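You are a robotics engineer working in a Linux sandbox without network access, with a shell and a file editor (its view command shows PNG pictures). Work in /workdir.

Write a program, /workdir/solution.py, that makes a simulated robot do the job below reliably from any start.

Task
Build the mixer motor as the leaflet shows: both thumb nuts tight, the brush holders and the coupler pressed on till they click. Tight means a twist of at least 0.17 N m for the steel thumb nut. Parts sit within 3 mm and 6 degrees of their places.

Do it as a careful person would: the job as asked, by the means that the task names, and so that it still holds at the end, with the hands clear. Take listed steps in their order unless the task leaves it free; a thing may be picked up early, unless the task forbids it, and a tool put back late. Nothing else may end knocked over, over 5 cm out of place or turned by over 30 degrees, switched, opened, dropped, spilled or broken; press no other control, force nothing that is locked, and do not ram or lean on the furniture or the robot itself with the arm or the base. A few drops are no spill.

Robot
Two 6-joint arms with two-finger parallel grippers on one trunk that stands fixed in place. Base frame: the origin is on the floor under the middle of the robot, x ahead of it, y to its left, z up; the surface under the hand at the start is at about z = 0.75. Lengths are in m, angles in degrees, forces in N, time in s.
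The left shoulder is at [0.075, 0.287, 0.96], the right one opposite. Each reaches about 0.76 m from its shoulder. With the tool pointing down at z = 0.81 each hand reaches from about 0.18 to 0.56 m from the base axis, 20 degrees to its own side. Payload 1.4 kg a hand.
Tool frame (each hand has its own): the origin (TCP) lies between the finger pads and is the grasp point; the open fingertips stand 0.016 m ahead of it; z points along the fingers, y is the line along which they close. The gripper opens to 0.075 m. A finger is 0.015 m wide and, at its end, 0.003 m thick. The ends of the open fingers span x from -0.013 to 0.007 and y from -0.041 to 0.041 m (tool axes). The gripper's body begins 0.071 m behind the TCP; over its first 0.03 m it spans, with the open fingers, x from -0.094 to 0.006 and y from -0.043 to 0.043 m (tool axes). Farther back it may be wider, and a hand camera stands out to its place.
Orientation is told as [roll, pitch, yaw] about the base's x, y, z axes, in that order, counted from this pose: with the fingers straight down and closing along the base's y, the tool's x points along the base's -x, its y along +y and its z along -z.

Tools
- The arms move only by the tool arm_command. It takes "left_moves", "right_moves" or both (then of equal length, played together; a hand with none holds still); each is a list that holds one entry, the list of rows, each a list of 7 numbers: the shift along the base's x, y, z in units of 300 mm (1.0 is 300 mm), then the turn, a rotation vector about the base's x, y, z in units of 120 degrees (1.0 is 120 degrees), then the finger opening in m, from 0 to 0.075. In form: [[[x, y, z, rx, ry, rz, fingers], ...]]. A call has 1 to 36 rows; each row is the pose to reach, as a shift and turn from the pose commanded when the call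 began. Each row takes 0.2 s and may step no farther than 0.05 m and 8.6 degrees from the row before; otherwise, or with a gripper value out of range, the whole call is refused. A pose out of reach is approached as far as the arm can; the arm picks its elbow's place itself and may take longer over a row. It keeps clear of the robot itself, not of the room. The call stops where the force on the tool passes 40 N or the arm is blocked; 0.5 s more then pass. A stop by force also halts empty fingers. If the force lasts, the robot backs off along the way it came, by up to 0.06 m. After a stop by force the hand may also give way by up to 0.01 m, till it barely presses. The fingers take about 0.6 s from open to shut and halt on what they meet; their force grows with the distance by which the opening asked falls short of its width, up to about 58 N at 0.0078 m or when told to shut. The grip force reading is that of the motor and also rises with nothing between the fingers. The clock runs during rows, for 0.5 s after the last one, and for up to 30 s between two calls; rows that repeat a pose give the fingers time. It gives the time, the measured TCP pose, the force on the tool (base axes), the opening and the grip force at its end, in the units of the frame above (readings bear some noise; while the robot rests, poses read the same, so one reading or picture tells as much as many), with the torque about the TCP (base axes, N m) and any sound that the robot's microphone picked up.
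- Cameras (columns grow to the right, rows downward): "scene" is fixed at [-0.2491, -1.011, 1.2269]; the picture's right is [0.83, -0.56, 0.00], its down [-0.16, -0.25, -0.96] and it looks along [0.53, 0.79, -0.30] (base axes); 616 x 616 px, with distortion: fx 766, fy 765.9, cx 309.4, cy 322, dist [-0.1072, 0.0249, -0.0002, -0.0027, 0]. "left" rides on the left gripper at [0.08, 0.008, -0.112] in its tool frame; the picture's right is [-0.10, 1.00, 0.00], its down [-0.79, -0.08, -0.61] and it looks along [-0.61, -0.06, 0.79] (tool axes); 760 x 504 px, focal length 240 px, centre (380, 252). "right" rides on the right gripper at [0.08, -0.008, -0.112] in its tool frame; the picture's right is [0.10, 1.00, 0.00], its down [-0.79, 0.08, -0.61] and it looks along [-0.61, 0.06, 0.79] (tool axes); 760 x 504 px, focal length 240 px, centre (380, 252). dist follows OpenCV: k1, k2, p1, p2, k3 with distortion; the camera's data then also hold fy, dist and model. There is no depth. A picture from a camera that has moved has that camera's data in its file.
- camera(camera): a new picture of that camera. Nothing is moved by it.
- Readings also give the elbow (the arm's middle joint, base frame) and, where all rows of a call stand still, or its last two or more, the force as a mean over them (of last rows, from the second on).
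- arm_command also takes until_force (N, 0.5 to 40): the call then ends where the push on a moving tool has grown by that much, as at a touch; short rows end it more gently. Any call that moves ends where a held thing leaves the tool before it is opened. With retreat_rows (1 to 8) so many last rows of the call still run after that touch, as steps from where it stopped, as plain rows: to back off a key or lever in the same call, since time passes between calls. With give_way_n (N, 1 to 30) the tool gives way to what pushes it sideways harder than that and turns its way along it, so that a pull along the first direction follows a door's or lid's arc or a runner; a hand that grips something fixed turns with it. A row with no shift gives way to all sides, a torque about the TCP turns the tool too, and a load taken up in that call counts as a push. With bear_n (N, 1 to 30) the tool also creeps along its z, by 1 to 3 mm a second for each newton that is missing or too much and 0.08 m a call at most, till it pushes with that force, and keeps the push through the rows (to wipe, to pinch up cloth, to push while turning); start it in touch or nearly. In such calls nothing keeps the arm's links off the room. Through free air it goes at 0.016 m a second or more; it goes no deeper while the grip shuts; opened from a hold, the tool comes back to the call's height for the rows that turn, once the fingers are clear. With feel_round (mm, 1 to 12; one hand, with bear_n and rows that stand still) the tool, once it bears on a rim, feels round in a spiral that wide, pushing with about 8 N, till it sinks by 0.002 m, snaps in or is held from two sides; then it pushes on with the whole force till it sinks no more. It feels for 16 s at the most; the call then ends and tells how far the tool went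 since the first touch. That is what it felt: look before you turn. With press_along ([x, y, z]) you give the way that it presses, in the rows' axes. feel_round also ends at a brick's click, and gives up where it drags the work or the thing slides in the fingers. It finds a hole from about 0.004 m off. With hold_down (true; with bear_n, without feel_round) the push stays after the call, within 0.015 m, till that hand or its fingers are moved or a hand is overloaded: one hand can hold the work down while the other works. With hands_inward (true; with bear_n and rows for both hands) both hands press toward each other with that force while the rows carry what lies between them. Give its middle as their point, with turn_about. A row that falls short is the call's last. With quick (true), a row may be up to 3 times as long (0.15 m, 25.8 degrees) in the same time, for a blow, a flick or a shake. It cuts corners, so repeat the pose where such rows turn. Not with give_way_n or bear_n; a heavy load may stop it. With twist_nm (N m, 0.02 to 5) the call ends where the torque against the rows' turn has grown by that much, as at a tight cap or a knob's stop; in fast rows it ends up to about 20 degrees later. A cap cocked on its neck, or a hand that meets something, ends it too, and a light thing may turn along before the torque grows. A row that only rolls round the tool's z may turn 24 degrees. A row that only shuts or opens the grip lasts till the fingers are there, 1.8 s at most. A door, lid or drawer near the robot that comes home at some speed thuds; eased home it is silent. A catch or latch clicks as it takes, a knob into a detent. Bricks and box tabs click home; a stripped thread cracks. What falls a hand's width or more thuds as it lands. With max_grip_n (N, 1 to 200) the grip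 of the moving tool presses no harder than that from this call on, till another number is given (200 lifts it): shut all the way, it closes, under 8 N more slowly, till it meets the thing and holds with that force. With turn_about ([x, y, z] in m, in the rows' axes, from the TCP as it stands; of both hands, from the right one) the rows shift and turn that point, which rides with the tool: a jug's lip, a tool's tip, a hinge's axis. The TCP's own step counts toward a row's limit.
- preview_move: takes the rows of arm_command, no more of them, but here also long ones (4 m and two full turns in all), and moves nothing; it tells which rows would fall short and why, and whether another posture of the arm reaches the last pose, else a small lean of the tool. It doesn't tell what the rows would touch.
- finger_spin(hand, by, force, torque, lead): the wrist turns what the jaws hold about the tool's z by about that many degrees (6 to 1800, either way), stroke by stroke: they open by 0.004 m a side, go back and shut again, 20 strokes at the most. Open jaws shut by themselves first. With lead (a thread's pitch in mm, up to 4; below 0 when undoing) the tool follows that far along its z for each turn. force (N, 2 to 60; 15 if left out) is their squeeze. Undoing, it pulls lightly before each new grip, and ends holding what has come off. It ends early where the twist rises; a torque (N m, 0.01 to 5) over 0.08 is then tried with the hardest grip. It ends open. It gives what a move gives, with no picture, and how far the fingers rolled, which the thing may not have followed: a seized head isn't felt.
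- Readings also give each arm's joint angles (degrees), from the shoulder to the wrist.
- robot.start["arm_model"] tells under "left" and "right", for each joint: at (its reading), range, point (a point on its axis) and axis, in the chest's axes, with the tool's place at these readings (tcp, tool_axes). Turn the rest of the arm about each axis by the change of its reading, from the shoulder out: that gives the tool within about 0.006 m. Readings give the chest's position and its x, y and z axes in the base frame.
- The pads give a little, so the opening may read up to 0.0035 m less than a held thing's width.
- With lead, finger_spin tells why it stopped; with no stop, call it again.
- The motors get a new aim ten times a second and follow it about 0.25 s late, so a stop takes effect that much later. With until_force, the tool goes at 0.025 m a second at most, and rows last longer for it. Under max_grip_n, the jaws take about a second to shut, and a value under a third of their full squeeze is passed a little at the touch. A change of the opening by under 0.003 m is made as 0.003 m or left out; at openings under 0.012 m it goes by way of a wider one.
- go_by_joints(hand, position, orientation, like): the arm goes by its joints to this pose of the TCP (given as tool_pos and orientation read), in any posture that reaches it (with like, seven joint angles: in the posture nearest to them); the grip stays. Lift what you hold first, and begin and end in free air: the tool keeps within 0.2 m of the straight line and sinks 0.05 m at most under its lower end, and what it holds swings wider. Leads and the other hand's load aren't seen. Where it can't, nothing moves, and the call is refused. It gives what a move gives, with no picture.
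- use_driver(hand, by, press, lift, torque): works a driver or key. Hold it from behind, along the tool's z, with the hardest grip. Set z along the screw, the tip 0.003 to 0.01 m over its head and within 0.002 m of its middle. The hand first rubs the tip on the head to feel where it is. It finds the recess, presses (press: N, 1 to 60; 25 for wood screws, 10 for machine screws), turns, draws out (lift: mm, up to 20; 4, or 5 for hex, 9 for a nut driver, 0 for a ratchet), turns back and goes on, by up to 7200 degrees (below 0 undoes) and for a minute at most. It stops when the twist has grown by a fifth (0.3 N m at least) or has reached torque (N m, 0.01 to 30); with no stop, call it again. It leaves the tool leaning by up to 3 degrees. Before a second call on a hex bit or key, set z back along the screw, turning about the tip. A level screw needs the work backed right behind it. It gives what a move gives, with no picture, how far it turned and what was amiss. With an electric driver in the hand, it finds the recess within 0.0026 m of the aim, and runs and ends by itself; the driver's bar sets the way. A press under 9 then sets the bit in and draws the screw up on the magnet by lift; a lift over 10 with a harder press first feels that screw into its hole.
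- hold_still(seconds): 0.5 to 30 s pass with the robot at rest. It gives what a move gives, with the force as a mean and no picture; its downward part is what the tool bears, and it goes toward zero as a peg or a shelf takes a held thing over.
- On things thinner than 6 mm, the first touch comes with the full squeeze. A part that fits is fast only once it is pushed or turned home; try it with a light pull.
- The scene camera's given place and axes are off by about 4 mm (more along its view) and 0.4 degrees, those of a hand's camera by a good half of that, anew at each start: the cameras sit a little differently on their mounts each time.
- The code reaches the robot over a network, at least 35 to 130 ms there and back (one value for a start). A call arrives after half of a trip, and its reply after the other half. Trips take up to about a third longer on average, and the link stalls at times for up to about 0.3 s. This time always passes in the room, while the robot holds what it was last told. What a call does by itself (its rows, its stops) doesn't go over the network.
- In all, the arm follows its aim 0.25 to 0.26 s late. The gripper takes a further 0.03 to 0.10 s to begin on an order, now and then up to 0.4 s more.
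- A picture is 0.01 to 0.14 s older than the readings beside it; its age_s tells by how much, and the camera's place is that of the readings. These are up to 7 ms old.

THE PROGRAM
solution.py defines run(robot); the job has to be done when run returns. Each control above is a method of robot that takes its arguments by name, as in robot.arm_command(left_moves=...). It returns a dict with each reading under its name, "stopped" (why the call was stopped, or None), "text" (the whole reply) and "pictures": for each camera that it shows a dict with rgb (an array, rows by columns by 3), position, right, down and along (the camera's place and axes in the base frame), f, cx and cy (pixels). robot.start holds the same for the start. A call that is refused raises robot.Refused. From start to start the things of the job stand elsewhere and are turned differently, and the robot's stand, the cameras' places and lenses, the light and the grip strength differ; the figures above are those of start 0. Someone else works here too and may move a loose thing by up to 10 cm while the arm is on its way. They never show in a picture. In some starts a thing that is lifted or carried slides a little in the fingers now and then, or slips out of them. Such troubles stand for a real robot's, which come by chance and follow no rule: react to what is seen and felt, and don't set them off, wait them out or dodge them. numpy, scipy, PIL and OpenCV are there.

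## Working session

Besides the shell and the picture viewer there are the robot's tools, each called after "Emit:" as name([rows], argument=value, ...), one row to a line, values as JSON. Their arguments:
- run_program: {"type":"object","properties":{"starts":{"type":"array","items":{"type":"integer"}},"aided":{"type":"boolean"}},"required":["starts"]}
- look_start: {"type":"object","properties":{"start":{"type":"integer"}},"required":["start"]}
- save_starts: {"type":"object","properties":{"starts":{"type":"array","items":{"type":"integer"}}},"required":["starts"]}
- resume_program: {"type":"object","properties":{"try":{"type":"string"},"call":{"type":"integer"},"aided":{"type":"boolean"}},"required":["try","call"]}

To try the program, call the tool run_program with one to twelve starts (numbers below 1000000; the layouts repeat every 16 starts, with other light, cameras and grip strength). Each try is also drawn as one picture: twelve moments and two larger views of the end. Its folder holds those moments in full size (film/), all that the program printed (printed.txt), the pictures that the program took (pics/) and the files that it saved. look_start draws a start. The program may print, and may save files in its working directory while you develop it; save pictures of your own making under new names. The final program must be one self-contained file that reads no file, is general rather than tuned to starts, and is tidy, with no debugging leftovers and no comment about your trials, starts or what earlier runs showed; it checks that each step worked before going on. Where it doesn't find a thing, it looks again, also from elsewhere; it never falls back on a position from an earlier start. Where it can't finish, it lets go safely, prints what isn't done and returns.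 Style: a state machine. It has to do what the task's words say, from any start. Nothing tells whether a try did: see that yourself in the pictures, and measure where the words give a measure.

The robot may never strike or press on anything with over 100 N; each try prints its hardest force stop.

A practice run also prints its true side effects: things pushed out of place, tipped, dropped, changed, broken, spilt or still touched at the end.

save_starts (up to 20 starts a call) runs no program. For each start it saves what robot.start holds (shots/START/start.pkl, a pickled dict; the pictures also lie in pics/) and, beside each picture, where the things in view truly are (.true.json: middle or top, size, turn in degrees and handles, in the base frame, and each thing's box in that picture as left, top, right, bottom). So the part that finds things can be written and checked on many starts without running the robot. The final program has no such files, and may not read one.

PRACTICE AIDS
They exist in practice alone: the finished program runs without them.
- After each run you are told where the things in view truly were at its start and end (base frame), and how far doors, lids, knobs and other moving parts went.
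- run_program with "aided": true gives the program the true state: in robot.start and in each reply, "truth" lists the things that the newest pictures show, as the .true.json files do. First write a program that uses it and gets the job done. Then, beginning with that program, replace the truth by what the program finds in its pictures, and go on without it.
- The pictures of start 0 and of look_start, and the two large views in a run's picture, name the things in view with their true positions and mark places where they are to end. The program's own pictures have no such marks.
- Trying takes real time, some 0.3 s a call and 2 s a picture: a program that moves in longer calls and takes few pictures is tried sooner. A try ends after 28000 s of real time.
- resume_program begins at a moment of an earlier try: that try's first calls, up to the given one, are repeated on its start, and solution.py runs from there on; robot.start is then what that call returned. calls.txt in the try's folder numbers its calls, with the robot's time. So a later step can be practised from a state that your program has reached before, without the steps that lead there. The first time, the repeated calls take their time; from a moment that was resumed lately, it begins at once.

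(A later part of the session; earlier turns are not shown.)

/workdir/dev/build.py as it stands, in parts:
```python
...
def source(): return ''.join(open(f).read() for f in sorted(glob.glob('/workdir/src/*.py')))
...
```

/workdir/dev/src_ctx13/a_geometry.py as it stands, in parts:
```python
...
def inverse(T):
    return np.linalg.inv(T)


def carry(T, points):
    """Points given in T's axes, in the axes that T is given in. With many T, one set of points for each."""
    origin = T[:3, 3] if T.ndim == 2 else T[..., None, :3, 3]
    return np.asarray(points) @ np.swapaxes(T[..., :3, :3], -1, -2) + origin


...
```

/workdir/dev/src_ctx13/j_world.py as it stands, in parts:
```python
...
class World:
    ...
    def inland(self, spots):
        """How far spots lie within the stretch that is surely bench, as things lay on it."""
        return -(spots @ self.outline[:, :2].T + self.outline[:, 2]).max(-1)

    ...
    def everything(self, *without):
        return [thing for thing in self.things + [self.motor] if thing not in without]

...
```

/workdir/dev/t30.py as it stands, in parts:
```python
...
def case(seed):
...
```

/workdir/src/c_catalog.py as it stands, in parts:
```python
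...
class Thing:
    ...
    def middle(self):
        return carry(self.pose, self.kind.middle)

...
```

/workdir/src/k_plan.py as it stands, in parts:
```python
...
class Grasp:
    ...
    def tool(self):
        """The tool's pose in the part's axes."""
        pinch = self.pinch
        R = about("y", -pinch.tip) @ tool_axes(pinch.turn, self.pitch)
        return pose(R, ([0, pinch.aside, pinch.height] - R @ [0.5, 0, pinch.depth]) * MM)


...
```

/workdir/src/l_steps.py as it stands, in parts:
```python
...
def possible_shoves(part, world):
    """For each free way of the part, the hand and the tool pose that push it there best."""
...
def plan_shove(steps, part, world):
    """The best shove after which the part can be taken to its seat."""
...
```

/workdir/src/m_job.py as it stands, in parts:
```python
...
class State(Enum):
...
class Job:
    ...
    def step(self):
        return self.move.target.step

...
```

```bash
cd /workdir; cat src/k_plan.py; cat src/i_hand.py
```

```text
# ---------------------------------------------------------------- choosing grasps

@dataclass(frozen=True)
class Pinch:
    """A way to hold a part, in mm: the point on its axis that is gripped, and how far ahead of the TCP that lies."""
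    height: float
    depth: float
    width: float
    turn: float = 0         # 0: the fingers close along the part's y; 90: along its x
    steepest: float = 90    # degrees by which the tool may be pitched against the part's axis
    cost: float = 0
    aside: float = 0        # the point lies this far off the axis, along the part's y
    tip: float = 0          # the part is gripped as it lies when turned by this about its y
    slack: float = 3        # by how much the fingers may be too high or too low


def across(*values, **options):
    """Both pinches that close along the part's x as it lies."""
    return [Pinch(*values, turn=turn, **options) for turn in (90, -90)]


def by_faces(height, depth=10, steepest=24):
    """The pinches along the axis of a round part that lies on its side."""
    return across(height / 2, depth, height, tip=90, steepest=steepest, cost=1)


PINCHES = {
    FRAME: across(24, 11, 20, steepest=48, aside=SOCKET_Y),
    BEARING: [Pinch(8, 13, 26, slack=1.2), Pinch(6, 12.5, 26, cost=1.5, slack=1.5), *by_faces(10)],
    HOLDER: [Pinch(17, 11, 15.6, turn=90, steepest=32), Pinch(16, 12, 30, cost=1),
             *across(11.5, 11, 23, steepest=44, tip=90), Pinch(15, 13, 30, tip=180, steepest=56, cost=1),
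             Pinch(16, 13, 15.6, turn=90, steepest=66, cost=3)],
    BRASS: [Pinch(29, 8, 14, slack=4), Pinch(21, 12, 14, cost=1), Pinch(21, 14.5, 14, cost=2, slack=2),
            *by_faces(38, 13, 44)],
    STATOR: [Pinch(17, 4, 56, steepest=44, slack=4)],
    ARMATURE: [Pinch(100, 0, 8, slack=20), Pinch(90, 6, 8, cost=1, slack=20),
               *(Pinch(45, 5, 34, turn, steepest=36, cost=1, tip=90) for turn in (0, 180))],
    BLUE: [Pinch(13, 9, 14), Pinch(11, 12, 14, cost=1), Pinch(11, 14.5, 14, cost=2, slack=2), *by_faces(20, 13, 44)],
    BRIDGE: [Pinch(5, 13, 38, steepest=44, slack=1.5), Pinch(6.5, 13, 38, steepest=44, cost=1, slack=1.5)],
    NUT: [Pinch(9.5, 11, 25, slack=1.5), Pinch(6, 13, 25, tip=180, steepest=56, cost=1, slack=2), *by_faces(14)],
    FAN: [Pinch(11, 10, 54, steepest=44)],
    COUPLER: [Pinch(10, 10, 30), Pinch(8, 10, 30, tip=180, steepest=56, cost=1), *by_faces(18)],
}
PICK_GAP, RELEASE_GAP = 9 * MM, 5 * MM      # between an open finger and the part
REGRASP_COST = 4.0


@dataclass(eq=False)
class Grasp:
    pinch: Pinch
    pitch: float

    @property
    def width(self):
        return self.pinch.width * MM

    @cached_property
    def tool(self):
        """The tool's pose in the part's axes."""
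        pinch = self.pinch
        R = about("y", -pinch.tip) @ tool_axes(pinch.turn, self.pitch)
        return pose(R, ([0, pinch.aside, pinch.height] - R @ [0.5, 0, pinch.depth]) * MM)


@lru_cache(maxsize=None)
def grasps_of(kind):
    pitches = np.r_[either_way(56, 4), -90, -78, -66, 66, 78, 90]
    return [Grasp(pinch, pitch) for pinch in PINCHES[kind] for pitch in pitches if abs(pitch) <= pinch.steepest]


def symmetries(kind, T):
    """The turns that leave the part, lying as at T, as it is."""
    if kind.period:
        yaws = np.arange(0, 360, kind.period)
    elif abs(T[2, 2]) > 0.999:
        yaws = np.arange(0, 360, 15)
    else:
        yaws = angle(T[2, 1], T[2, 0]) + np.array([0, 180])
    turns = pose(about("z", yaws))
    flipped = pose(about("y", 180), 2 * kind.middle)
    return np.vstack([turns, turns @ flipped]) if kind.reversible and abs(T[2, 2]) < 0.9 else turns


def shortfall(value, least, ample):
    """A cost that is 0 from ample on, 2 at least, and endless under that."""
    return np.where(value < least, np.inf, 2 * np.clip((ample - value) / (ample - least), 0, 1) ** 2)


@lru_cache(maxsize=None)
def bulk_at(opening_mm):
    return Bulk(min(opening_mm * MM, WIDEST))


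def reach_cost(arm, tools, rise):
    low, high = (arm.rough_joints(shifted(tools, lift * UP)) for lift in (0, rise))
    return shortfall(np.minimum(joint_room(low), joint_room(high) + 1.5), 5, 16) + 0.1 * (low[..., 5] / 90) ** 2


def likeness(tools, other):
    """Whether tool poses lie within 3 cm and 30 degrees of another."""
    cosine = ((tools[:, :3, :3] * other[:3, :3]).sum((1, 2)) - 1) / 2
    return (length(tools[:, :3, 3] - other[:3, 3]) < 0.03) & (cosine > np.cos(np.radians(30)))


class Placement:
    """One pose of a part, and what each grasp of each hand costs there."""

    step = None     # the leaflet's step whose seat this is

    def __init__(self, thing, world, cloud, rise, finger_gap, least_room):
        self.thing, self.cloud, self.rise, self.finger_gap, self.least_room = thing, cloud, rise, finger_gap, least_room
        self.grasps, tools, bulk = grasps_of(thing.kind), self.tools, bulk_at(40)
        tilt = np.degrees(np.arccos(np.clip(-tools[..., 2, 2], -1, 1)))
        upright = tilt < 60
        tools = tools[upright]
        cost = (((tilt / 28) ** 2 + [grasp.pinch.cost / 2 for grasp in self.grasps])[upright]
                + shortfall(bulk.height(tools), 0, 1.5 * MM) + shortfall(bulk.height(tools, 0), 3 * MM, 12 * MM))
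        cost += sum(REGRASP_COST * likeness(tools, other) for other in world.shunned)
        self.costs = np.full((len(SIDES),) + tilt.shape, np.inf)        # for each hand, symmetry and grasp
        self.costs[:, upright] = [cost + reach_cost(world.arms[hand], tools, rise) for hand in SIDES]
        self.checked = False

    @property
    def tools(self):
        turned = self.thing.pose @ symmetries(self.thing.kind, self.thing.pose)
        return turned[:, None] @ np.array([grasp.tool for grasp in grasps_of(self.thing.kind)])

    @property
    def best(self):
        """The cost of each choice of hand and grasp."""
        return self.costs.min(1).ravel()

    def check(self):
        """Adds the cost of what is in the way."""
        tools = self.tools
        for pinch in PINCHES[self.thing.kind] if not self.checked else ():
            open_ = np.isfinite(self.costs).any(0) & [grasp.pinch == pinch for grasp in self.grasps]
            if open_.any():
                room = np.minimum(*(bulk_at(round(pinch.width + 2 * spare / MM)).clearance(tools[open_], self.cloud)
                                    for spare in (0, self.finger_gap)))
                self.costs[:, open_] += shortfall(room, self.least_room, self.least_room + 9 * MM)
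        self.checked = True
        return self

    def keep(self, choice):
        """Leaves only one hand and grasp, as the part is held so already."""
        hand, grasp = divmod(choice, len(self.grasps))
        self.costs[:], self.costs[hand, :, grasp] = np.inf, self.costs[hand, :, grasp].copy()
        return self

    def tool_for(self, choice, near):
        """The best tool pose for this hand and grasp; of much the same ones, that with the least turn from near."""
        hand, grasp = divmod(choice, len(self.grasps))
        tools, costs = self.tools[:, grasp], self.costs[hand, :, grasp]
        return tools[np.argmin(costs + 0.15 * length(gap(near, tools)[:, 3:]))]


@dataclass
class Move:
    """One carry: from where the thing is to a stop on the bench or to its seat."""
    source: Placement
    target: Placement
    choice: int
    cost: float

    @property
    def hand(self):
        return list(SIDES)[self.choice // len(self.source.grasps)]

    @property
    def grasp(self):
        return self.source.grasps[self.choice % len(self.source.grasps)]


def plan_move(source, goals, stops=list):
    """The first carry of the cheapest way to one of the goals. stops() gives the places for changing the grasp."""
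    stops = lru_cache(stops)
    source.check()
    while True:
        cost, way = cheapest_way(source, goals, [])
        if cost > REGRASP_COST + 1:
            cost, way = cheapest_way(source, goals, stops())
        if not np.isfinite(cost):
            return None
        if all(placement.checked for placement in way):
            return Move(source, way[0], int(np.argmin(source.best + way[0].best)), cost)
        for placement in way:
            placement.check()


def cheapest_way(source, goals, stops):
    """The cost and the placements of the best way to a goal. Each stop is a pair: as put down, and as taken up."""
    at_goal = np.array([goal.best for goal in goals])
    onward, ways = at_goal.min(0), [[goals[i]] for i in at_goal.argmin(0)]      # for a part held by each choice
    if stops:
        put, taken = (np.array([placement.best for placement in column]) for column in zip(*stops))
        for _ in range(4):
            leaving = taken + onward
            arriving = put + REGRASP_COST + leaving.min(1)[:, None]
            ways = [[*stops[i], *ways[leaving[i].argmin()]] if arriving[i, choice] < onward[choice] else ways[choice]
                    for choice, i in enumerate(arriving.argmin(0))]
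            onward = np.minimum(onward, arriving.min(0))
    total = source.best + onward
    return total.min(), ways[total.argmin()]


def on_bench(thing, world, cloud, finger_gap=PICK_GAP, least_room=3 * MM):
    """The hand hovers over its grasp so that it clears the thing, to look at it."""
    return Placement(thing, world, cloud, min(thing.skin[:, 2].max() - BENCH, 0.038) + 0.016, finger_gap, least_room)


def ways_to_take(thing, world):
    """The thing where it lies: with the fingers well open, then for a tight spot."""
    cloud = world.cloud(thing)
    yield on_bench(thing, world, cloud)
    yield on_bench(thing, world, cloud, 4 * MM, 0.5 * MM)


def askew(kind, rest):
    """A rest tipped by five degrees more: let go like that, the thing rights itself."""
    low = [(kind.shape.skin @ about("y", tip)[2]).min() / MM for tip in (rest.tip, rest.tip + 5)]
    return Rest(rest.tip + 5, rest.lift + low[0] - low[1])


def stops_for(thing, world, reserved=()):
    """Where the thing may be put down, lying as it does or nearer upright. The armature is only laid on its side."""
    kind, cloud, stops = thing.kind, world.cloud(thing), []
    rests = [rest for rest in kind.rests if rest.tip <= thing.rest.tip and rest.spin in (0, thing.rest.spin)]
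    rests = kind.rests[1:] if kind is ARMATURE else rests
    for spot, rest in product(world.free_spots(thing, reserved), rests):
        def placements(lying, period):
            return [on_bench(Thing(kind, kind.resting(lying, yaw, spot), rest), world, cloud, least_room=5 * MM)
                    for yaw in range(0, period, 30)]

        settled = placements(rest, 360 if rest.on_side else kind.period or 30)
        stops += zip(settled, settled)
        if rest.tip < thing.rest.tip:
            stops += zip(placements(askew(kind, rest), 360), cycle(settled))
    return stops


def plan_aside(source, world, reserved=()):
    """A carry that takes a thing to a free place, away from the reserved spots."""
    goals = [put for put, taken in stops_for(source.thing, world, reserved) if put is taken]
    return plan_move(source, goals) if goals else None


def clear_away(thing, world, reserved):
    return first_of(plan_aside(source, world, reserved) for source in ways_to_take(thing, world))


def first_of(options):
    return next(filter(None, options), None)


# ---------------------------------------------------------------- moving a hand

ROW_UNITS = np.r_[np.full(3, 0.3), np.full(3, np.radians(120))]
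ROW_TURN = np.radians(7)
MAX_ROWS = 36
MOTOR_STIFFNESS = np.array([78, 78, 78, 10, 10, 10])        # N m per radian
MOTOR_TURNS = np.eye(6)                                     # a motor that tilts its link tilts those beyond it too
MOTOR_TURNS[1, 2] = MOTOR_TURNS[1, 3] = MOTOR_TURNS[2, 3] = 1


class Setback(Exception):
    """Something did not go as meant; the job goes on from a fresh look."""


def rows_needed(step, pace):
    return np.maximum(length(step[..., :3]) / pace, length(step[..., 3:]) / ROW_TURN)


def straight(start, end, pace):
    """Poses, one a row, on the straight line to end."""
    step = gap(start, end)
    count = int(rows_needed(step, pace) * 0.999) + 1
    return nudged(start, step * np.arange(1, count + 1)[:, None] / count)


def swing(hand, start, end, pace):
    """Joint angles, one set a row, on the way between two postures; the ends are eased."""
    way = np.linspace(start, end, 41)
    tools = chain(hand, way)[0]
    effort = np.r_[0, np.cumsum(rows_needed(gap(tools[:-1], tools[1:]), pace) + 1e-6)]
    marks = np.linspace(0, effort[-1], int(effort[-1] + 0.5) + 2)[1:]
    marks = np.insert(marks, -1, marks[-1] - marks[0] / 4)
    return start + np.interp(marks, effort, np.linspace(0, 1, 41))[:, None] * (end - start)


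class Hand:
    """One arm: what it reads, what it was told, and what it holds."""

    def __init__(self, robot, name, calibrations):
        self.robot, self.name, self.calibrations = robot, name, calibrations
        self.clicked = False
        self.note(robot.start)
        self.command, self.opening = self.read, min(self.width, WIDEST)
        self.lag = np.zeros(6)      # the command leads the reading by this step
        self.load = None            # the held thing, with its pose in the tool's axes
        self.gripped = None         # that pose when it was gripped or last slid

    def note(self, reply):
        turned = Rotation.from_euler("xyz", reply[f"{self.name}_orientation"], degrees=True)
        self.read = pose(turned.as_matrix() @ DOWN, reply[f"{self.name}_tool_pos"])
        self.joints = joints_for(self.name, self.read)
        self.width, self.force = reply[f"{self.name}_width"], np.array(reply[f"{self.name}_wrist_force"])
        self.twist = reply[f"{self.name}_torque"][2]
        self.stopped, self.text = reply.get("stopped"), reply.get("text", "")
        self.listen(reply)

    def listen(self, reply):
        self.clicked |= bool(re.search(r"^heard.*(snap|click)", reply.get("text", ""), re.MULTILINE))

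    @property
    def calibration(self):
        return self.calibrations[self.name]

    @property
    def tool(self):
        """Where the tool truly is."""
        return self.calibration.tool_at(self.joints)

    @property
    def held(self):
        return Thing(self.load.kind, self.tool @ self.load.pose)

    @property
    def grips(self):
        """Whether something keeps the fingers from closing as far as they were told."""
        return self.width > self.opening + 3 * MM

    def as_read(self, T):
        return chain(self.name, self.calibration.joints_for(T))[0]

    def look(self):
        """A picture, taken once the hand has come to rest."""
        for _ in range(3):
            reply = self.robot.camera(camera=self.name)
            self.listen(reply)
            picture = reply["pictures"][self.name]
            if length(picture["position"] - (self.read @ camera_mount(self.name))[:3, 3]) < 2.2 * MM:
                break
            self.send(self.command[None])
        return View(picture, self.calibration, self.joints, float(np.clip(self.width, 0, WIDEST)))

    def send(self, commands, **options):
        """Plays commanded poses, one a row, passing over a few that are out of reach. Tells whether it got through."""
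        skips = 0
        while len(commands):
            commands = np.vstack([straight(a, b, 0.049) for a, b in zip([self.command, *commands], commands)])
            steps = gap(self.command, commands[:MAX_ROWS])
            count = max(1, np.cumprod(length(steps[:, 3:]) < np.radians(120)).sum())
            rows = np.c_[steps[:count] / ROW_UNITS, np.full(count, self.opening)]
            self.note(self.robot.arm_command(**{f"{self.name}_moves": [rows.tolist()]}, **options))
            short = re.search(r"out of reach.*?row (\d+).*?short by ([\d.]+) m", self.text)
            if self.stopped:
                self.forget_command()
                return False
            if short:
                count, skips = int(short[1]), skips + 1
                self.fall_short(*[self.command, *commands][count - 1:count + 1], float(short[2]))
                if skips > 6 or length(self.force) > 8:
                    return False
            else:
                self.command = commands[count - 1]
            commands = commands[count:]
        return True

    def fall_short(self, before, wanted, short_by):
        """A row out of reach leaves the command where the hand got to, or would have, had nothing held it up."""
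        if length(gap(self.read, wanted)[:3]) < short_by + 0.012 and length(self.force) <= 8:
            self.forget_command()
        else:
            step = gap(before, wanted)
            self.command = nudged(before, step * (1 - short_by / max(length(step[:3]), short_by, MM)))

    def forget_command(self):
        """After a stop the robot takes the place it has reached as its command."""
        self.command, self.lag = self.read, np.zeros(6)

    def ease_off(self):
        """Takes the command back to the blocked hand. A hand that goes along was not blocked, but told otherwise."""
        self.send(self.read[None])
        self.lag = np.zeros(6)
        if not self.load and length(gap(self.read, self.command)[:3]) > 0.02:
            self.forget_command()

    def move_freely(self, commands):
        if not self.send(commands):
            raise Setback(f"the {self.name} hand was stopped: {self.stopped or 'out of reach'}")
        lead = gap(self.read, self.command)
        if length(gap(self.read, commands[-1])[:3]) > (0.05 if self.load else 0.03):
            self.ease_off()
            raise Setback(f"the {self.name} hand fell short")
        self.lag = self.lag + 0.4 * (lead - self.lag)

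    def follow(self, postures, pace=0.04):
        """Goes through free air by way of these joint angles."""
        legs = zip([joints_for(self.name, self.command)] + postures, postures)
        self.move_freely(chain(self.name, np.vstack([swing(self.name, a, b, pace) for a, b in legs]))[0])

    def aim(self, T):
        """The command that should bring the tool to T."""
        return nudged(self.as_read(T), self.lag)

    def glide(self, T, pace=0.015):
        self.move_freely(straight(self.command, self.aim(T), pace))

    def arrive(self, T, tolerance=MM, tries=4):
        """Glides to T until friction leaves the tool close enough."""
        for _ in range(tries):
            self.glide(T)
            if np.abs(gap(self.tool, T)[:3]).max() < tolerance:
                break

    def work_to(self, T, radius=0.0, pace=MM, linger=0):
        """Goes slowly toward T against whatever it meets, circling on the way to find a hole."""
        end = self.aim(T)
        way = np.array(list(straight(self.command, end, pace)) + [end] * linger)
        rows = np.arange(len(way))
        phase, size = 1.4 * rows, radius * np.minimum(1, rows[::-1] / 4)
        self.send(shifted(way, size[:, None] * np.c_[np.cos(phase), np.sin(phase), 0 * phase]))

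    def drag(self, T):
        """Pulls what the fingers hold over the bench to T, leading by as much as its friction takes."""
        lead = 0.012 * unit(gap(self.tool, T)[:3] * [1, 1, 0])
        for _ in range(3):
            self.work_to(shifted(T, lead), pace=6 * MM)
            miss = gap(self.tool, T)[:3] * [1, 1, 0]
            if length(miss) < 5 * MM:
                break
            lead += unit(miss) * min(length(miss), 0.012)
        self.work_to(self.tool, pace=6 * MM)

    def push(self, T, point, force):
        """Has the tool, held up at T, push straight down at point (in its axes): each motor aims past its place."""
        q = self.calibration.joints_for(T)
        heights = carry(chain(self.name, q + 0.01 * np.vstack([np.zeros(6), MOTOR_TURNS]))[0], point[None])[:, 0, 2]
        torques = -force * (heights[1:] - heights[0]) / np.radians(0.01)
        end = nudged(chain(self.name, q + np.degrees(torques / MOTOR_STIFFNESS) @ MOTOR_TURNS)[0], self.lag)
        return self.send(np.vstack([straight(self.command, end, 3.5 * MM), end[None]]))

    def set_fingers(self, opening):
        self.opening = float(np.clip(opening, 0, WIDEST))
        self.send(self.command[None])

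    def open_round(self, width, spare):
        """Opens the fingers by spare on either side of something this wide."""
        for _ in range(3):
            self.set_fingers(width + 2 * spare)
            if self.width > width + spare / 2:
                break

    def grip(self, width):
        """Squeezes hard on something that should be this wide."""
        before = self.opening
        self.set_fingers(width - 9 * MM)
        if not self.grips or self.width > width + 3 * MM:
            self.set_fingers(before)
            raise Setback(f"the {self.name} hand has no proper hold")
```

```bash
cd /workdir; ls runs/041_start106/ck | tail -20; tail -30 runs/041_start106/out.txt | cut -c1-260; cat > dev/cfg.py <<'E'
RESUME={106:('041',468)}
def hook(job,R): return R.t>2600
E
cat dev/stub.py; tail -3 runs/041_start106/calls.txt | cut -c1-200
```

```text
0558_FIND.pkl
0558_PLAN.pkl
0558_RECOVER.pkl
0618_FIND.pkl
0618_PLAN.pkl
0618_RECOVER.pkl
0628_FIND.pkl
0628_PLAN.pkl
0628_RECOVER.pkl
0638_FIND.pkl
0638_PLAN.pkl
0638_RECOVER.pkl
0648_FIND.pkl
0648_PLAN.pkl
0648_RECOVER.pkl
0708_FIND.pkl
0708_PLAN.pkl
0708_RECOVER.pkl
0718_FINISH.pkl
0718_PLAN.pkl
== #628 PLAN t=1029 real=964 cpu=143 
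Setback in PLAN: no grasp brings the blue pillar to its place
== #628 RECOVER t=1029 real=972 cpu=150 
== #628 FIND t=1029 real=972 cpu=150 
   #638 UPDATE lost [] found [] missing []
      truth []
== #638 PLAN t=1053 real=988 cpu=151 
Setback in PLAN: no grasp brings the blue pillar to its place
== #638 RECOVER t=1053 real=996 cpu=159 
== #638 FIND t=1053 real=996 cpu=159 
   #648 UPDATE lost [] found [] missing []
      truth []
== #648 PLAN t=1076 real=1016 cpu=160 
Setback in PLAN: no grasp brings the blue pillar to its place
== #648 RECOVER t=1076 real=1024 cpu=167 
== #648 FIND t=1076 real=1024 cpu=167 
   #658 UPDATE lost [] found [] missing []
      truth []
   #708 UPDATE lost [] found [] missing []
      truth []
== #708 PLAN t=1177 real=1121 cpu=171 
Setback in PLAN: no grasp brings the blue pillar to its place
== #708 RECOVER t=1177 real=1131 cpu=180 
== #708 FIND t=1177 real=1131 cpu=180 
   #718 UPDATE lost [] found [] missing []
      truth []
== #718 PLAN t=1202 real=1150 cpu=180 
Setback in PLAN: no grasp brings the blue pillar to its place
== #718 FINISH t=1202 real=1159 cpu=189 
Not done: blue pillar, bridge, thumb nut, thumb nut, bearing, fan, coupler
import sys; sys.path.insert(0,'/workdir/dev')
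from harness import run
717 1201.7 s arm_command
718 1201.8 s camera
719 1214.9 s arm_command
```

```bash
cd /workdir; ls runs/041_start106/ck | awk -F_ '$1>=440 && $1<=490'; grep -n "^== #4[4-9]" runs/041_start106/out.txt | cut -c1-200
```

```text
0445_RELEASE.pkl
0448_PICK.pkl
0448_PLAN.pkl
0457_BRING.pkl
0458_FIND.pkl
0458_RECOVER.pkl
0468_FIND.pkl
0468_PLAN.pkl
0468_RECOVER.pkl
0476_FIND.pkl
0476_PLAN.pkl
0476_RECOVER.pkl
368:== #445 RELEASE t=676 real=644 cpu=72 
373:== #448 PLAN t=679 real=647 cpu=72 
374:== #448 PICK t=679 real=648 cpu=73 blue pillar right pitch 32 pinch 0 cost 3.6 (array([ 0.61, -0.05,  0.76]), (0,0)) -> (-40, 0, 72)
380:== #457 BRING t=690 real=656 cpu=73 
383:== #458 RECOVER t=692 real=658 cpu=73 
384:== #458 FIND t=692 real=658 cpu=73 
387:== #468 PLAN t=707 real=671 cpu=75 
388:== #468 PLAN t=707 real=673 cpu=76 
390:== #468 RECOVER t=707 real=682 cpu=85 
391:== #468 FIND t=707 real=682 cpu=85 
394:== #476 PLAN t=733 real=697 cpu=85 
396:== #476 RECOVER t=733 real=706 cpu=94 
397:== #476 FIND t=733 real=706 cpu=94 
```

Emit:
resume_program(try="041_start106", call=468, aided=true)

```text
start 106: the program ran to its end; ended at 1468 s after 393 calls; force stops 0; side effects: none; picture: runs/042_start106/film.png
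truly, at the start (base frame, m): motor frame middle [0.524, -0.036, 0.804], turned -95.0 degrees; ball bearing middle [0.359, -0.032, 0.755], turned 46.0 degrees; ball bearing middle [0.407, -0.25, 0.755], turned -153.0 degrees; long brass pillar middle [0.443, -0.056, 0.769], turned 112.0 degrees; short blue pillar middle [0.624, -0.318, 0.76], turned 142.0 degrees; long brass pillar middle [0.462, -0.185, 0.769], turned -164.0 degrees; short blue pillar middle [0.608, -0.054, 0.76], turned -127.0 degrees; stator middle [0.518, 0.242, 0.766], turned -148.0 degrees; armature middle [0.341, -0.265, 0.811], turned 119.0 degrees; bearing bridge middle [0.384, 0.049, 0.756], turned 152.0 degrees; cooling fan middle [0.583, 0.121, 0.759], turned -62.0 degrees; brush holder middle [0.468, 0.07, 0.758], turned -168.0 degrees; steel thumb nut middle [0.539, -0.451, 0.757], turned -70.0 degrees; brush holder middle [0.396, -0.107, 0.758], turned -114.0 degrees; steel thumb nut middle [0.492, -0.302, 0.757], turned 178.0 degrees; black coupler middle [0.358, 0.126, 0.759], turned 46.0 degrees
truly, at the end (base frame, m): motor frame middle [0.419, -0.134, 0.804], turned -140.0 degrees; ball bearing middle [0.42, -0.134, 0.774], turned -3.0 degrees; ball bearing middle [0.42, -0.133, 0.855], turned -146.0 degrees; short blue pillar middle [0.45, -0.108, 0.832], turned 151.0 degrees; long brass pillar middle [0.389, -0.159, 0.783], turned 169.0 degrees; short blue pillar middle [0.389, -0.159, 0.832], turned -15.0 degrees; stator middle [0.419, -0.134, 0.812], turned -140.0 degrees; armature middle [0.42, -0.133, 0.829], turned 123.0 degrees; bearing bridge middle [0.42, -0.133, 0.848], turned 39.0 degrees; cooling fan middle [0.42, -0.133, 0.869], turned -110.0 degrees; brush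 holder middle [0.437, -0.155, 0.782], turned 40.0 degrees; steel thumb nut middle [0.389, -0.159, 0.857], turned 158.0 degrees; brush holder middle [0.401, -0.112, 0.783], turned -140.0 degrees; steel thumb nut middle [0.45, -0.108, 0.857], turned -71.0 degrees; black coupler middle [0.42, -0.133, 0.888], turned 52.0 degrees; peg board middle [0.545, -0.275, 0.761], turned -90.0 degrees
end State.END left 0 t 1468.2 calls 861 real 974 MB 253
```

```bash
cd /workdir; head -50 runs/042_start106/out.txt | cut -c1-220
```

```text
resumed /workdir/runs/041_start106/ck/0468_FIND.pkl
== #468 FIND t=0 real=0 cpu=1 
   #476 UPDATE lost [] found [] missing []
      truth []
== #476 PLAN t=721 real=11 cpu=1 
== #476 PICK t=721 real=13 cpu=3 blue pillar right pitch 0 pinch 3 cost 13.0 (array([ 0.52, -0.09,  0.76]), (90,7)) -> (array([ 0.39, -0.33,  0.76]), (90,7))
   #478 SEEN blue pillar match 0.55 shift [-0.29  3.22  0.49  0.01 -0.01 -0.28] truth-est [-1.43 -2.71 -1.45]
   #480 arrive miss [-0.04  0.16 -1.53 -0.01  0.13 -0.13]
   #482 arrive miss [-0.44 -0.5  -0.4  -0.1   0.09 -0.13]
   #483 fingers 11.0 -> 19.7 50.1
   #483 TAKEN miss [ 0.44  0.3   0.45  0.06 -0.05 -0.13] truth-est [ 1.07 -2.51  0.55]
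== #484 BRING t=731 real=21 cpu=3 
== #486 SET_DOWN t=739 real=30 cpu=3 
   #487 load match 0.85 shift [ 0.96 -0.    1.03 -0.01 -0.    0.01] truth-est [-0.05  1.46  1.09]
   #493 fingers 38.0 -> 37.5 0.0
   #495 SEEN blue pillar match 0.48 shift [-0.93  1.61 -0.22 -0.    0.01  1.39] truth-est [ 0.82  0.96 -0.78]
== #495 PLAN t=745 real=38 cpu=3 
== #495 PICK t=745 real=40 cpu=5 blue pillar right pitch -44 pinch 2 cost 7.9 (array([ 0.39, -0.33,  0.76]), (90,7)) -> (-40, 0, 72)
   #497 SEEN blue pillar match 0.72 shift [-0.49  0.98 -0.1   0.01 -0.02  1.47] truth-est [ 1.18  0.2  -0.67]
   #498 arrive miss [ 0.94  0.63  1.06 -0.41 -0.36  0.05]
   #500 arrive miss [-0.74  0.07 -0.68 -0.09  0.24  0.01]
   #501 fingers 5.0 -> 12.2 39.7
   #501 TAKEN miss [-0.71 -0.   -0.27  0.2   0.09 -0.06] truth-est [1.95 0.54 1.33]
== #502 BRING t=757 real=47 cpu=5 
== #504 INSERT t=764 real=53 cpu=5 
   #505 load match 0.27 shift [-0.76  0.04 -0.82  0.    1.29  0.  ] truth-est [ 1.15 -1.01 -1.3 ]
   #505 motor match 0.59 shift [-2.9   0.22 -0.82 -0.08  0.14  0.66] part at [-38.07  -3.04 124.79]  pillar (-40.5 0.0 z0 72.0) t0 y-69; pillar (38.7 4.1 z0 123.0) t2 y124
   #507 arrive miss [ 0.48 -0.06 -0.44 -0.15 -0.07  0.09]
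   #508 load match 0.41 shift [-0.16 -0.12 -0.19 -0.01 -0.34 -0.01] truth-est [ 1.14 -1.14 -1.01]
   #508 motor match 0.60 shift [-0.01 -0.17  0.24 -0.11 -0.02 -0.15] part at [-40.53   0.07 115.2 ]  pillar (-40.5 0.0 z0 72.0) t0 y-69; pillar (41.1 0.8 z0 114.0) t1 y125
   #509 work (0.002,) at [-40.57   0.55  99.59] miss [ 0.61 -0.08  0.41  0.08 -0.46 -0.08] F [ 0.3 -0.1 -0.1]
   #510 load match 0.36 shift [ 0.08 -0.11  0.16 -0.01  0.41 -0.01] truth-est [ 1.59  0.5  -1.34]
   #510 motor match 0.56 shift [ 0.2  -0.94  0.51  0.08  0.08  0.05] part at [-40.14   1.82  99.02]  pillar (-40.5 0.0 z0 72.0) t0 y-69; pillar (39.8 -0.8 z0 98.0) t2 y125
   #511 work (0.0, 0.005, 1) at [-38.98   1.55  73.  ] miss [ 0.11 -1.75 -2.95 -0.3  -0.22 -0.12] F [ 1.6 -1.5  0.4]
   #512 load match 0.52 shift [-0.28  0.26 -0.24  0.03 -0.52  0.03] truth-est [ 1.38  0.26 -1.31]
   #512 motor match 0.53 shift [ 0.1   0.49 -0.17 -0.1  -0.14  0.11] part at [-39.27   0.65  73.19]  pillar (-40.5 0.0 z0 72.0) t0 y-69; pillar (39.1 -0.1 z0 72.0) t2 y125
== #512 RELEASE t=773 real=67 cpu=6 
   #513 fingers 24.0 -> 24.0 0.0
   #515 motor match 0.55 shift [-0.63  0.16  0.24  0.06  0.07 -0.35] part at None None
   #515 FITTED blue pillar 1 match 0.47 [0.38 0.12 4.47]  pillar (-40.5 0.0 z0 72.0) t0 y-69; pillar (39.1 -0.1 z0 72.0) t0 y125
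   TRUTH frame [0.42, -0.134] -140.0 t0: pillar (-40.5 0.0 z0 72.0) t0 y-69; pillar (39.1 -0.1 z0 72.0) t0 y125
== #515 CHECK t=776 real=70 cpu=6 
   #525 FITTED blue pillar 5 match 0.32 [ 0.3   0.2  -0.88]  pillar (-40.5 0.0 z0 72.0) t0 y-69; pillar (39.1 -0.1 z0 72.0) t0 y125
== #525 PLAN t=792 real=83 cpu=7 
== #525 PICK t=792 real=83 cpu=7 bridge right pitch 0 pinch 0 cost 0.1 (array([0.39, 0.05, 0.76]), (0,0)) -> (0, 0, 92)
   #527 SEEN bridge match 0.68 shift [-1.05 -0.58  0.65 -0.08 -0.07  0.05] truth-est [-0.12  0.28 -0.96]
   #529 arrive miss [ 1.46  0.92 -0.29 -0.09 -0.18  0.06]
   #531 arrive miss [-0.67 -0.49  0.19  0.18  0.12 -0.06]
   #532 fingers 29.0 -> 37.0 55.7
   #532 TAKEN miss [-0.96  0.09  0.07  0.18  0.12  0.04] truth-est [ 0.71 -0.04  0.04]
```

```bash
cd /workdir/dev; cat src_ctx13/j_world.py >/dev/null; cat ../src/j_world.py; cat > t31.py <<'E'
from t30 import *
for seed in map(int,sys.argv[1:]):
    j,t,steps,f=case(seed);W=j.world
    rel=carry(inverse(W.motor.pose),t.middle)*1e3
    print(seed,t.kind.name,t.rest,t.middle,'in frame',rel.round(),f)
    for o in W.everything(t):
        d=cKDTree(o.skin).query(t.skin)[0].min()
        if d<.04: print('   near',o.kind.name,'%.0f mm'%(d*1e3),o.middle)
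    print('   clutter %.0f'%(cKDTree(W.clutter).query(t.skin)[0].min()*1e3),'inland',W.inland(t.middle[:2]))
    S=list(possible_shoves(t,W));print('   shoves',len(S),[(s.hand,(s.shift*1e3).round(),round(s.cost,1)) for s in S[:5]])
E
python3 t31.py 177 226 307 375
```

```text
# ---------------------------------------------------------------- the room as the robot knows it

FAR = 0.03      # clearances are measured up to this
WRIST = box_corners(-84, -4, 40, -280, -200)


def robot_cloud():
    """Points on the robot's own shelf, arm bases and mast, with the distance that it keeps from them."""
    shelf = [(x, y, 0.858) for x in spaced(0.08, 0.172, 0.02) for y in spaced(-0.445, 0.445, 0.012)]
    front = [(0.172, y, z) for z in (0.797, 0.812, 0.827, 0.842) for y in spaced(-0.445, 0.445, 0.012)]
    posts = [(*spot, z) for at in ((0.06, 0.3), (0.06, -0.3), (0, 0))
             for spot in ring(0.05, 10, at) for z in spaced(0.86, 1.1, 0.025)]
    return np.array(shelf + front + posts)


def leaning_plane(spots):
    """x = a + b * y + c * height of the leaflet's face, and the spots on it."""
    terms = np.c_[np.ones(len(spots)), spots[:, 1], spots[:, 2] - BENCH]
    samples = np.random.default_rng(0).integers(len(spots), size=(300, 3))
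    planes = (np.linalg.pinv(terms[samples]) @ spots[samples, :1])[..., 0]
    on_plane = np.abs(planes @ terms.T - spots[:, 0]) < 4 * MM
    on_plane = on_plane[np.argmax(on_plane.sum(1) * (np.abs(planes[:, 1]) < 0.6) * (np.abs(planes[:, 2]) < 1))]
    return np.linalg.lstsq(terms[on_plane], spots[on_plane, 0], rcond=None)[0], on_plane


def clutter_clouds(spots, things):
    """Points on whatever else stands on the bench, and on a guard line that carries on the leaflet's foot."""
    skins = np.vstack([thing.skin for thing in things])
    spots = spots[((spots > [0.2, -0.8, BENCH + 0.012]) & (spots < [0.95, 0.8, BENCH + 0.4])).all(1)]
    spots = spots[cKDTree(skins[:, :2]).query(spots[:, :2])[0] > 0.02]
    clouds, guard = [robot_cloud()], np.zeros((0, 3))
    if len(spots) > 40:
        (a, b, c), on_plane = leaning_plane(spots)
        low, high = np.percentile(spots[on_plane, 1], [1, 99]) + [-0.04, 0.04]
        y, z = (grid.ravel() for grid in np.meshgrid(spaced(low, high, 0.012), spaced(0, 0.35, 0.012)))
        clouds.append(np.c_[a + b * y + c * z, y, BENCH + z])
        y, z = (grid.ravel() for grid in np.meshgrid(spaced(-0.6, 0.6, 0.015), spaced(0, 0.11, 0.015)))
        guard = np.c_[a + b * y + 0.02, y, BENCH + z][(y > high) | (z < 0.03)]
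        spots = spots[~on_plane & (spots[:, 0] < a + b * spots[:, 1] + 0.06)]
    backed = cKDTree(spots).query(spots, 3)[0][:, -1] < 0.03
    clouds += [spaced(spot * [1, 1, 0] + BENCH * UP, spot, 0.012) for spot in spots[backed]]
    return np.vstack(clouds), guard


class Bulk:
    """The gripper, with what it holds, as convex pieces in the tool's axes."""

    def __init__(self, opening, load=None):
        pieces = gripper_pieces(opening) + CAMERA + [WRIST] + ([load.skin] if load else [])
        solids = gripper_solids(round(opening / MM))
        solids = solids + [half_spaces(piece) for piece in pieces[len(solids):]]
        self.planes = np.vstack(solids).astype(np.float32)
        self.firsts = np.cumsum([0] + [len(planes) for planes in solids[:-1]])
        self.corners = np.vstack(pieces)
        self.box = self.corners.min(0) - FAR, self.corners.max(0) + FAR

    def clearance(self, tools, cloud):
        """For each tool pose, the distance to the nearest point of the cloud."""
        corners, result = carry(tools, self.corners), np.full(len(tools), FAR)
        cloud = cloud[((cloud > corners.min((0, 1)) - FAR) & (cloud < corners.max((0, 1)) + FAR)).all(1)]
        for i, T in enumerate(tools):
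            local = (cloud - T[:3, 3]) @ T[:3, :3]
            local = local[((local > self.box[0]) & (local < self.box[1])).all(1)].astype(np.float32)
            if len(local):
                outside = np.maximum.reduceat(self.planes[:, :3] @ local.T + self.planes[:, 3:], self.firsts)
                result[i] = min(result[i], outside.min())
        return result

    def height(self, tools, behind=np.inf):
        """How far the lowest corner is above the bench; only those with the tool's z under behind count."""
        return (tools[..., 2, :3] @ self.corners[self.corners[:, 2] < behind].T).min(-1) + tools[..., 2, 3] - BENCH


class World:
    """The loose parts, the motor as far as it is built, and what else is in the way."""

    def __init__(self, things, spots, arms):
        self.arms = arms        # each hand's calibration
        self.shunned = []       # tool poses at which something has gone wrong
        self.things = [thing for thing in things if thing.kind is not FRAME]
        self.motor = next(thing for thing in things if thing.kind is FRAME)
        self.fitted = []        # things with their poses in the frame's axes
        self.clutter, self.guard = clutter_clouds(spots, things)
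        ground = np.vstack([thing.skin[:, :2] for thing in things])
        self.area, self.outline = bounds(ground), half_spaces(ground)

    def inland(self, spots):
        """How far spots lie within the stretch that is surely bench, as things lay on it."""
        return -(spots @ self.outline[:, :2].T + self.outline[:, 2]).max(-1)

    def is_near(self, thing):
        """Whether a part may have been moved or have rolled this far. What lies beyond belongs to other work."""
        return self.inland(thing.middle[:2]) > -0.14

    def everything(self, *without):
        return [thing for thing in self.things + [self.motor] if thing not in without]

    def cloud(self, *without):
        return np.vstack([thing.skin for thing in self.everything(*without)] + [self.clutter, self.guard])

    def drop_guard(self, thing):
        """Gives up the guard line near a thing that cannot be had otherwise. Tells whether any of it was there."""
        near = length(self.guard[:, :2] - thing.middle[:2]) < 0.14
        self.guard = self.guard[~near]
        return near.any()

    def add_fitted(self, part):
        self.fitted.append(part)
        shape = Shape(2.5).join(FRAME.shape, np.eye(4))
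        for part in self.fitted:
            shape.join(part.kind.shape, part.pose)
        self.motor.kind = Kind("motor", shape, STUD_TOP, period=180)

    def missing(self, in_work=()):
        """The kind of each thing whose place is not known."""
        return lacking([thing.kind for thing in self.things + self.fitted] + [FRAME, *in_work])

    def update(self, views, area, in_work, least):
        """Forgets the things in the area that are not where they were, and looks there for the missing ones."""
        for thing in (thing for thing in self.everything() if within(thing.middle, area)):
            others, before = self.everything(thing), thing.pose
            near = [view for view in views if length(view.eye - thing.middle) < 0.32]
            if len(sightings(thing, near, others)) > 1 and relocate(thing, near, others) < (FAINT + least) / 2:
                thing.pose = before
                if thing is self.motor:
                    self.find_motor(views, area)
                else:
                    self.things.remove(thing)
        for thing in search(self.missing(in_work), views, self.everything(), area, True, least, self.is_near):
            self.things.append(thing)
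            self.clutter = self.clutter[length(self.clutter[:, :2] - thing.middle[:2]) > thing.kind.radius + 0.005]

    def find_motor(self, views, area):
        for frame in search([FRAME], views, [], area):
            yaw = heading(self.motor.pose) + wrap(heading(frame.pose) - heading(self.motor.pose), 180)
            self.motor.pose = FRAME.resting(frame.rest, yaw, frame.middle[:2])

    def free_spots(self, thing, reserved, count=24):
        """Well-spread places on the bench with the most room for the thing and the fingers."""
        spots = spots_in(self.area, 0.012)
        spots = spots[self.inland(spots) > thing.kind.radius - 0.01]
        room = cKDTree(np.vstack([self.cloud(thing)[:, :2], *reserved])).query(spots)[0]
        room = np.minimum(room - max(thing.kind.radius + 0.006, 0.032), 0.032) - 0.005 * np.abs(spots[:, 1])
        chosen = []
        while len(chosen) < count and room.max() > 0:
            chosen.append(spots[np.argmax(room)])
            room[length(spots - chosen[-1]) < 0.05] = 0
        return chosen


def spots_in(area, step):
    return np.stack(np.meshgrid(*(spaced(a, b, step) for a, b in np.transpose(area))), -1).reshape(-1, 2)


def raised(hand, q, height):
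    """A posture near q with the tool at least this high, drawn in as far as the reach demands."""
    T = chain(hand, q)[0]
    inward = -about("z", q[0])[:, 0] * np.arange(0, 0.3, 0.01)[:, None]
    position = T[:3, 3] + max(0, height - T[2, 3]) * UP + inward
    eased = tool_axes(q[0], np.clip(q[3], 5, 35), q[4] / 2) @ about("z", -q[5])
    postures = joints_for(hand, np.stack([pose(R, position) for R in (T[:3, :3], eased)], 1).reshape(-1, 4, 4))
    detour = np.add.outer(length(inward), [0, 0.04]).ravel()
    return postures[np.argmin(detour + 0.1 * np.maximum(5 - joint_room(postures), 0))]


def route(arm, start, end, cloud, bulk):
    """Postures by which the arm gets from one posture to another with room to spare, going no higher than it must."""
    hand, heights = arm.hand, (0.83, 0.87, 0.91, 0.95, 1.0)
    plans = [[]] + [[raised(hand, start, z), raised(hand, end, z)] for z in heights]
    plans += [[raised(hand, start, a), raised(hand, (start + end) / 2, 1.02), raised(hand, end, b)]
              for a in heights[::2] for b in heights[::2]]
    best = -np.inf, None
    for plan in plans:
        postures = [start] + plan + [end]
        tools = arm.tool_at(np.vstack([start] + [swing(hand, a, b, 0.015) for a, b in zip(postures, postures[1:])]))
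        room = np.minimum(bulk.clearance(tools, cloud), bulk.height(tools))
        gone = np.r_[0, np.cumsum(length(np.diff(tools[:, :3, 3], axis=0)))]
        needed = np.minimum(0.024, np.minimum(room[0] + 0.15 * gone, room[-1] + 0.15 * (gone[-1] - gone)))
        best = max(best, ((room - needed).min(), postures[1:]), key=lambda pair: pair[0])
        if best[0] > -2 * MM:
            break
    if best[0] < -0.016:
        raise Setback(f"the {hand} hand has no free way")
    return best[1]
177 blue pillar Rest(tip=0, lift=0, spin=0) [ 0.51 -0.22  0.76] in frame [-142. -230.    9.] ['039_start92', 'ck', '0363_PICK.pkl']
   near peg board 2 mm [ 0.52 -0.17  0.76]
   clutter 191 inland 0.08551930285436427
   shoves 0 []
226 bridge Rest(tip=0, lift=0, spin=0) [0.35 0.13 0.76] in frame [30. 70.  6.] ['041_start109', 'ck', '0344_PICK.pkl']
   near coupler 7 mm [0.3  0.13 0.76]
   near motor 2 mm [0.4  0.07 0.8 ]
   clutter 140 inland 0.14384529080316155
   shoves 0 []
307 brush holder Rest(tip=180, lift=23, spin=0) [ 0.29 -0.12  0.76] in frame [-1. 57. 11.] ['041_start111', 'ck', '0208_PICK.pkl']
   near motor 2 mm [ 0.33 -0.15  0.8 ]
   clutter 108 inland 0.06483443486460896
   shoves 1 [('left', array([25., 43.,  0.]), np.float64(4.4))]
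375 brush holder Rest(tip=90, lift=7.9, spin=0) [0.36 0.04 0.76] in frame [-3. 59.  7.] ['039_start88', 'ck', '0104_PICK.pkl']
   near thumb nut 18 mm [0.4  0.01 0.76]
   near motor 2 mm [0.39 0.1  0.8 ]
   clutter 183 inland 0.08039691534629184
   shoves 0 []
```

```bash
cd /workdir; cat > dev/cfg_shove.py <<'E'
SHOVES={0:[BEARING,HOLDER,BLUE,BRIDGE,NUT],1:[HOLDER,BRASS,STATOR,FAN,COUPLER],2:[BEARING,BRASS,BLUE,NUT,COUPLER],3:[HOLDER,BLUE,BRIDGE,NUT,FAN]}
todo=None
def hook(job,R):
    global todo
    if todo is None: todo=list(SHOVES[int(os.getcwd().split('start')[-1].split('_')[0])%4])
    if job.state is State.PICK and job.step and job.step.kind in todo:
        part=job.move.source.thing;todo.remove(part.kind);t0=time.time()
        job.shoving=plan_shove(job.stages[0],part,job.world)
        print('   FORCED SHOVE',part.kind.name,part.middle,'%.0fs'%(time.time()-t0),job.shoving and (job.shoving.hand,job.shoving.shift,job.shoving.tool[:3,2],job.shoving.cost))
        if job.shoving: job.state=State.SHOVE
    return R.t>2600
E
cp dev/cfg_shove.py dev/cfg.py; sed -i 's/^todo=None/todo=None/' dev/cfg.py; cat dev/sum.py
```

```text
import sys,glob,re
for d in sorted(glob.glob('/workdir/runs/%s_start*'%sys.argv[1]),key=lambda d:int(d.split('start')[-1])):
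    L=open(d+'/out.txt').read().split('\n');st=[l for l in L if l.startswith('==')];print('#####',d.split('/')[-1],st[-1][:50])
    cur='';oor=0
    for l in L:
        if l.startswith('=='):
            cur=l.split()[1]
            oor=0
            if ' PICK ' in l: part=' '.join(l.split()[6:]).split(' cost')[0]
        elif re.search(r'Setback|UPDATE|  truth \[|Traceback|Error|Not done|is built|could not',l): 'truth []' in l or print('  ',cur,re.sub(r'stopped in row.*left the tool.*','SLIP',l)[:250], '<'+part+'>' if 'Setback' in l and 'part' in dir() else '')
        elif 'out of reach' in l:
            if not oor: print('  ',l[:180])
            oor+=1
        elif 'arm_command' in l and 'torque grew' not in l and 'left the tool' not in l and '} None' not in l and not re.search(r'heard: (snap|click)',l): print('  ',l[:200])
```

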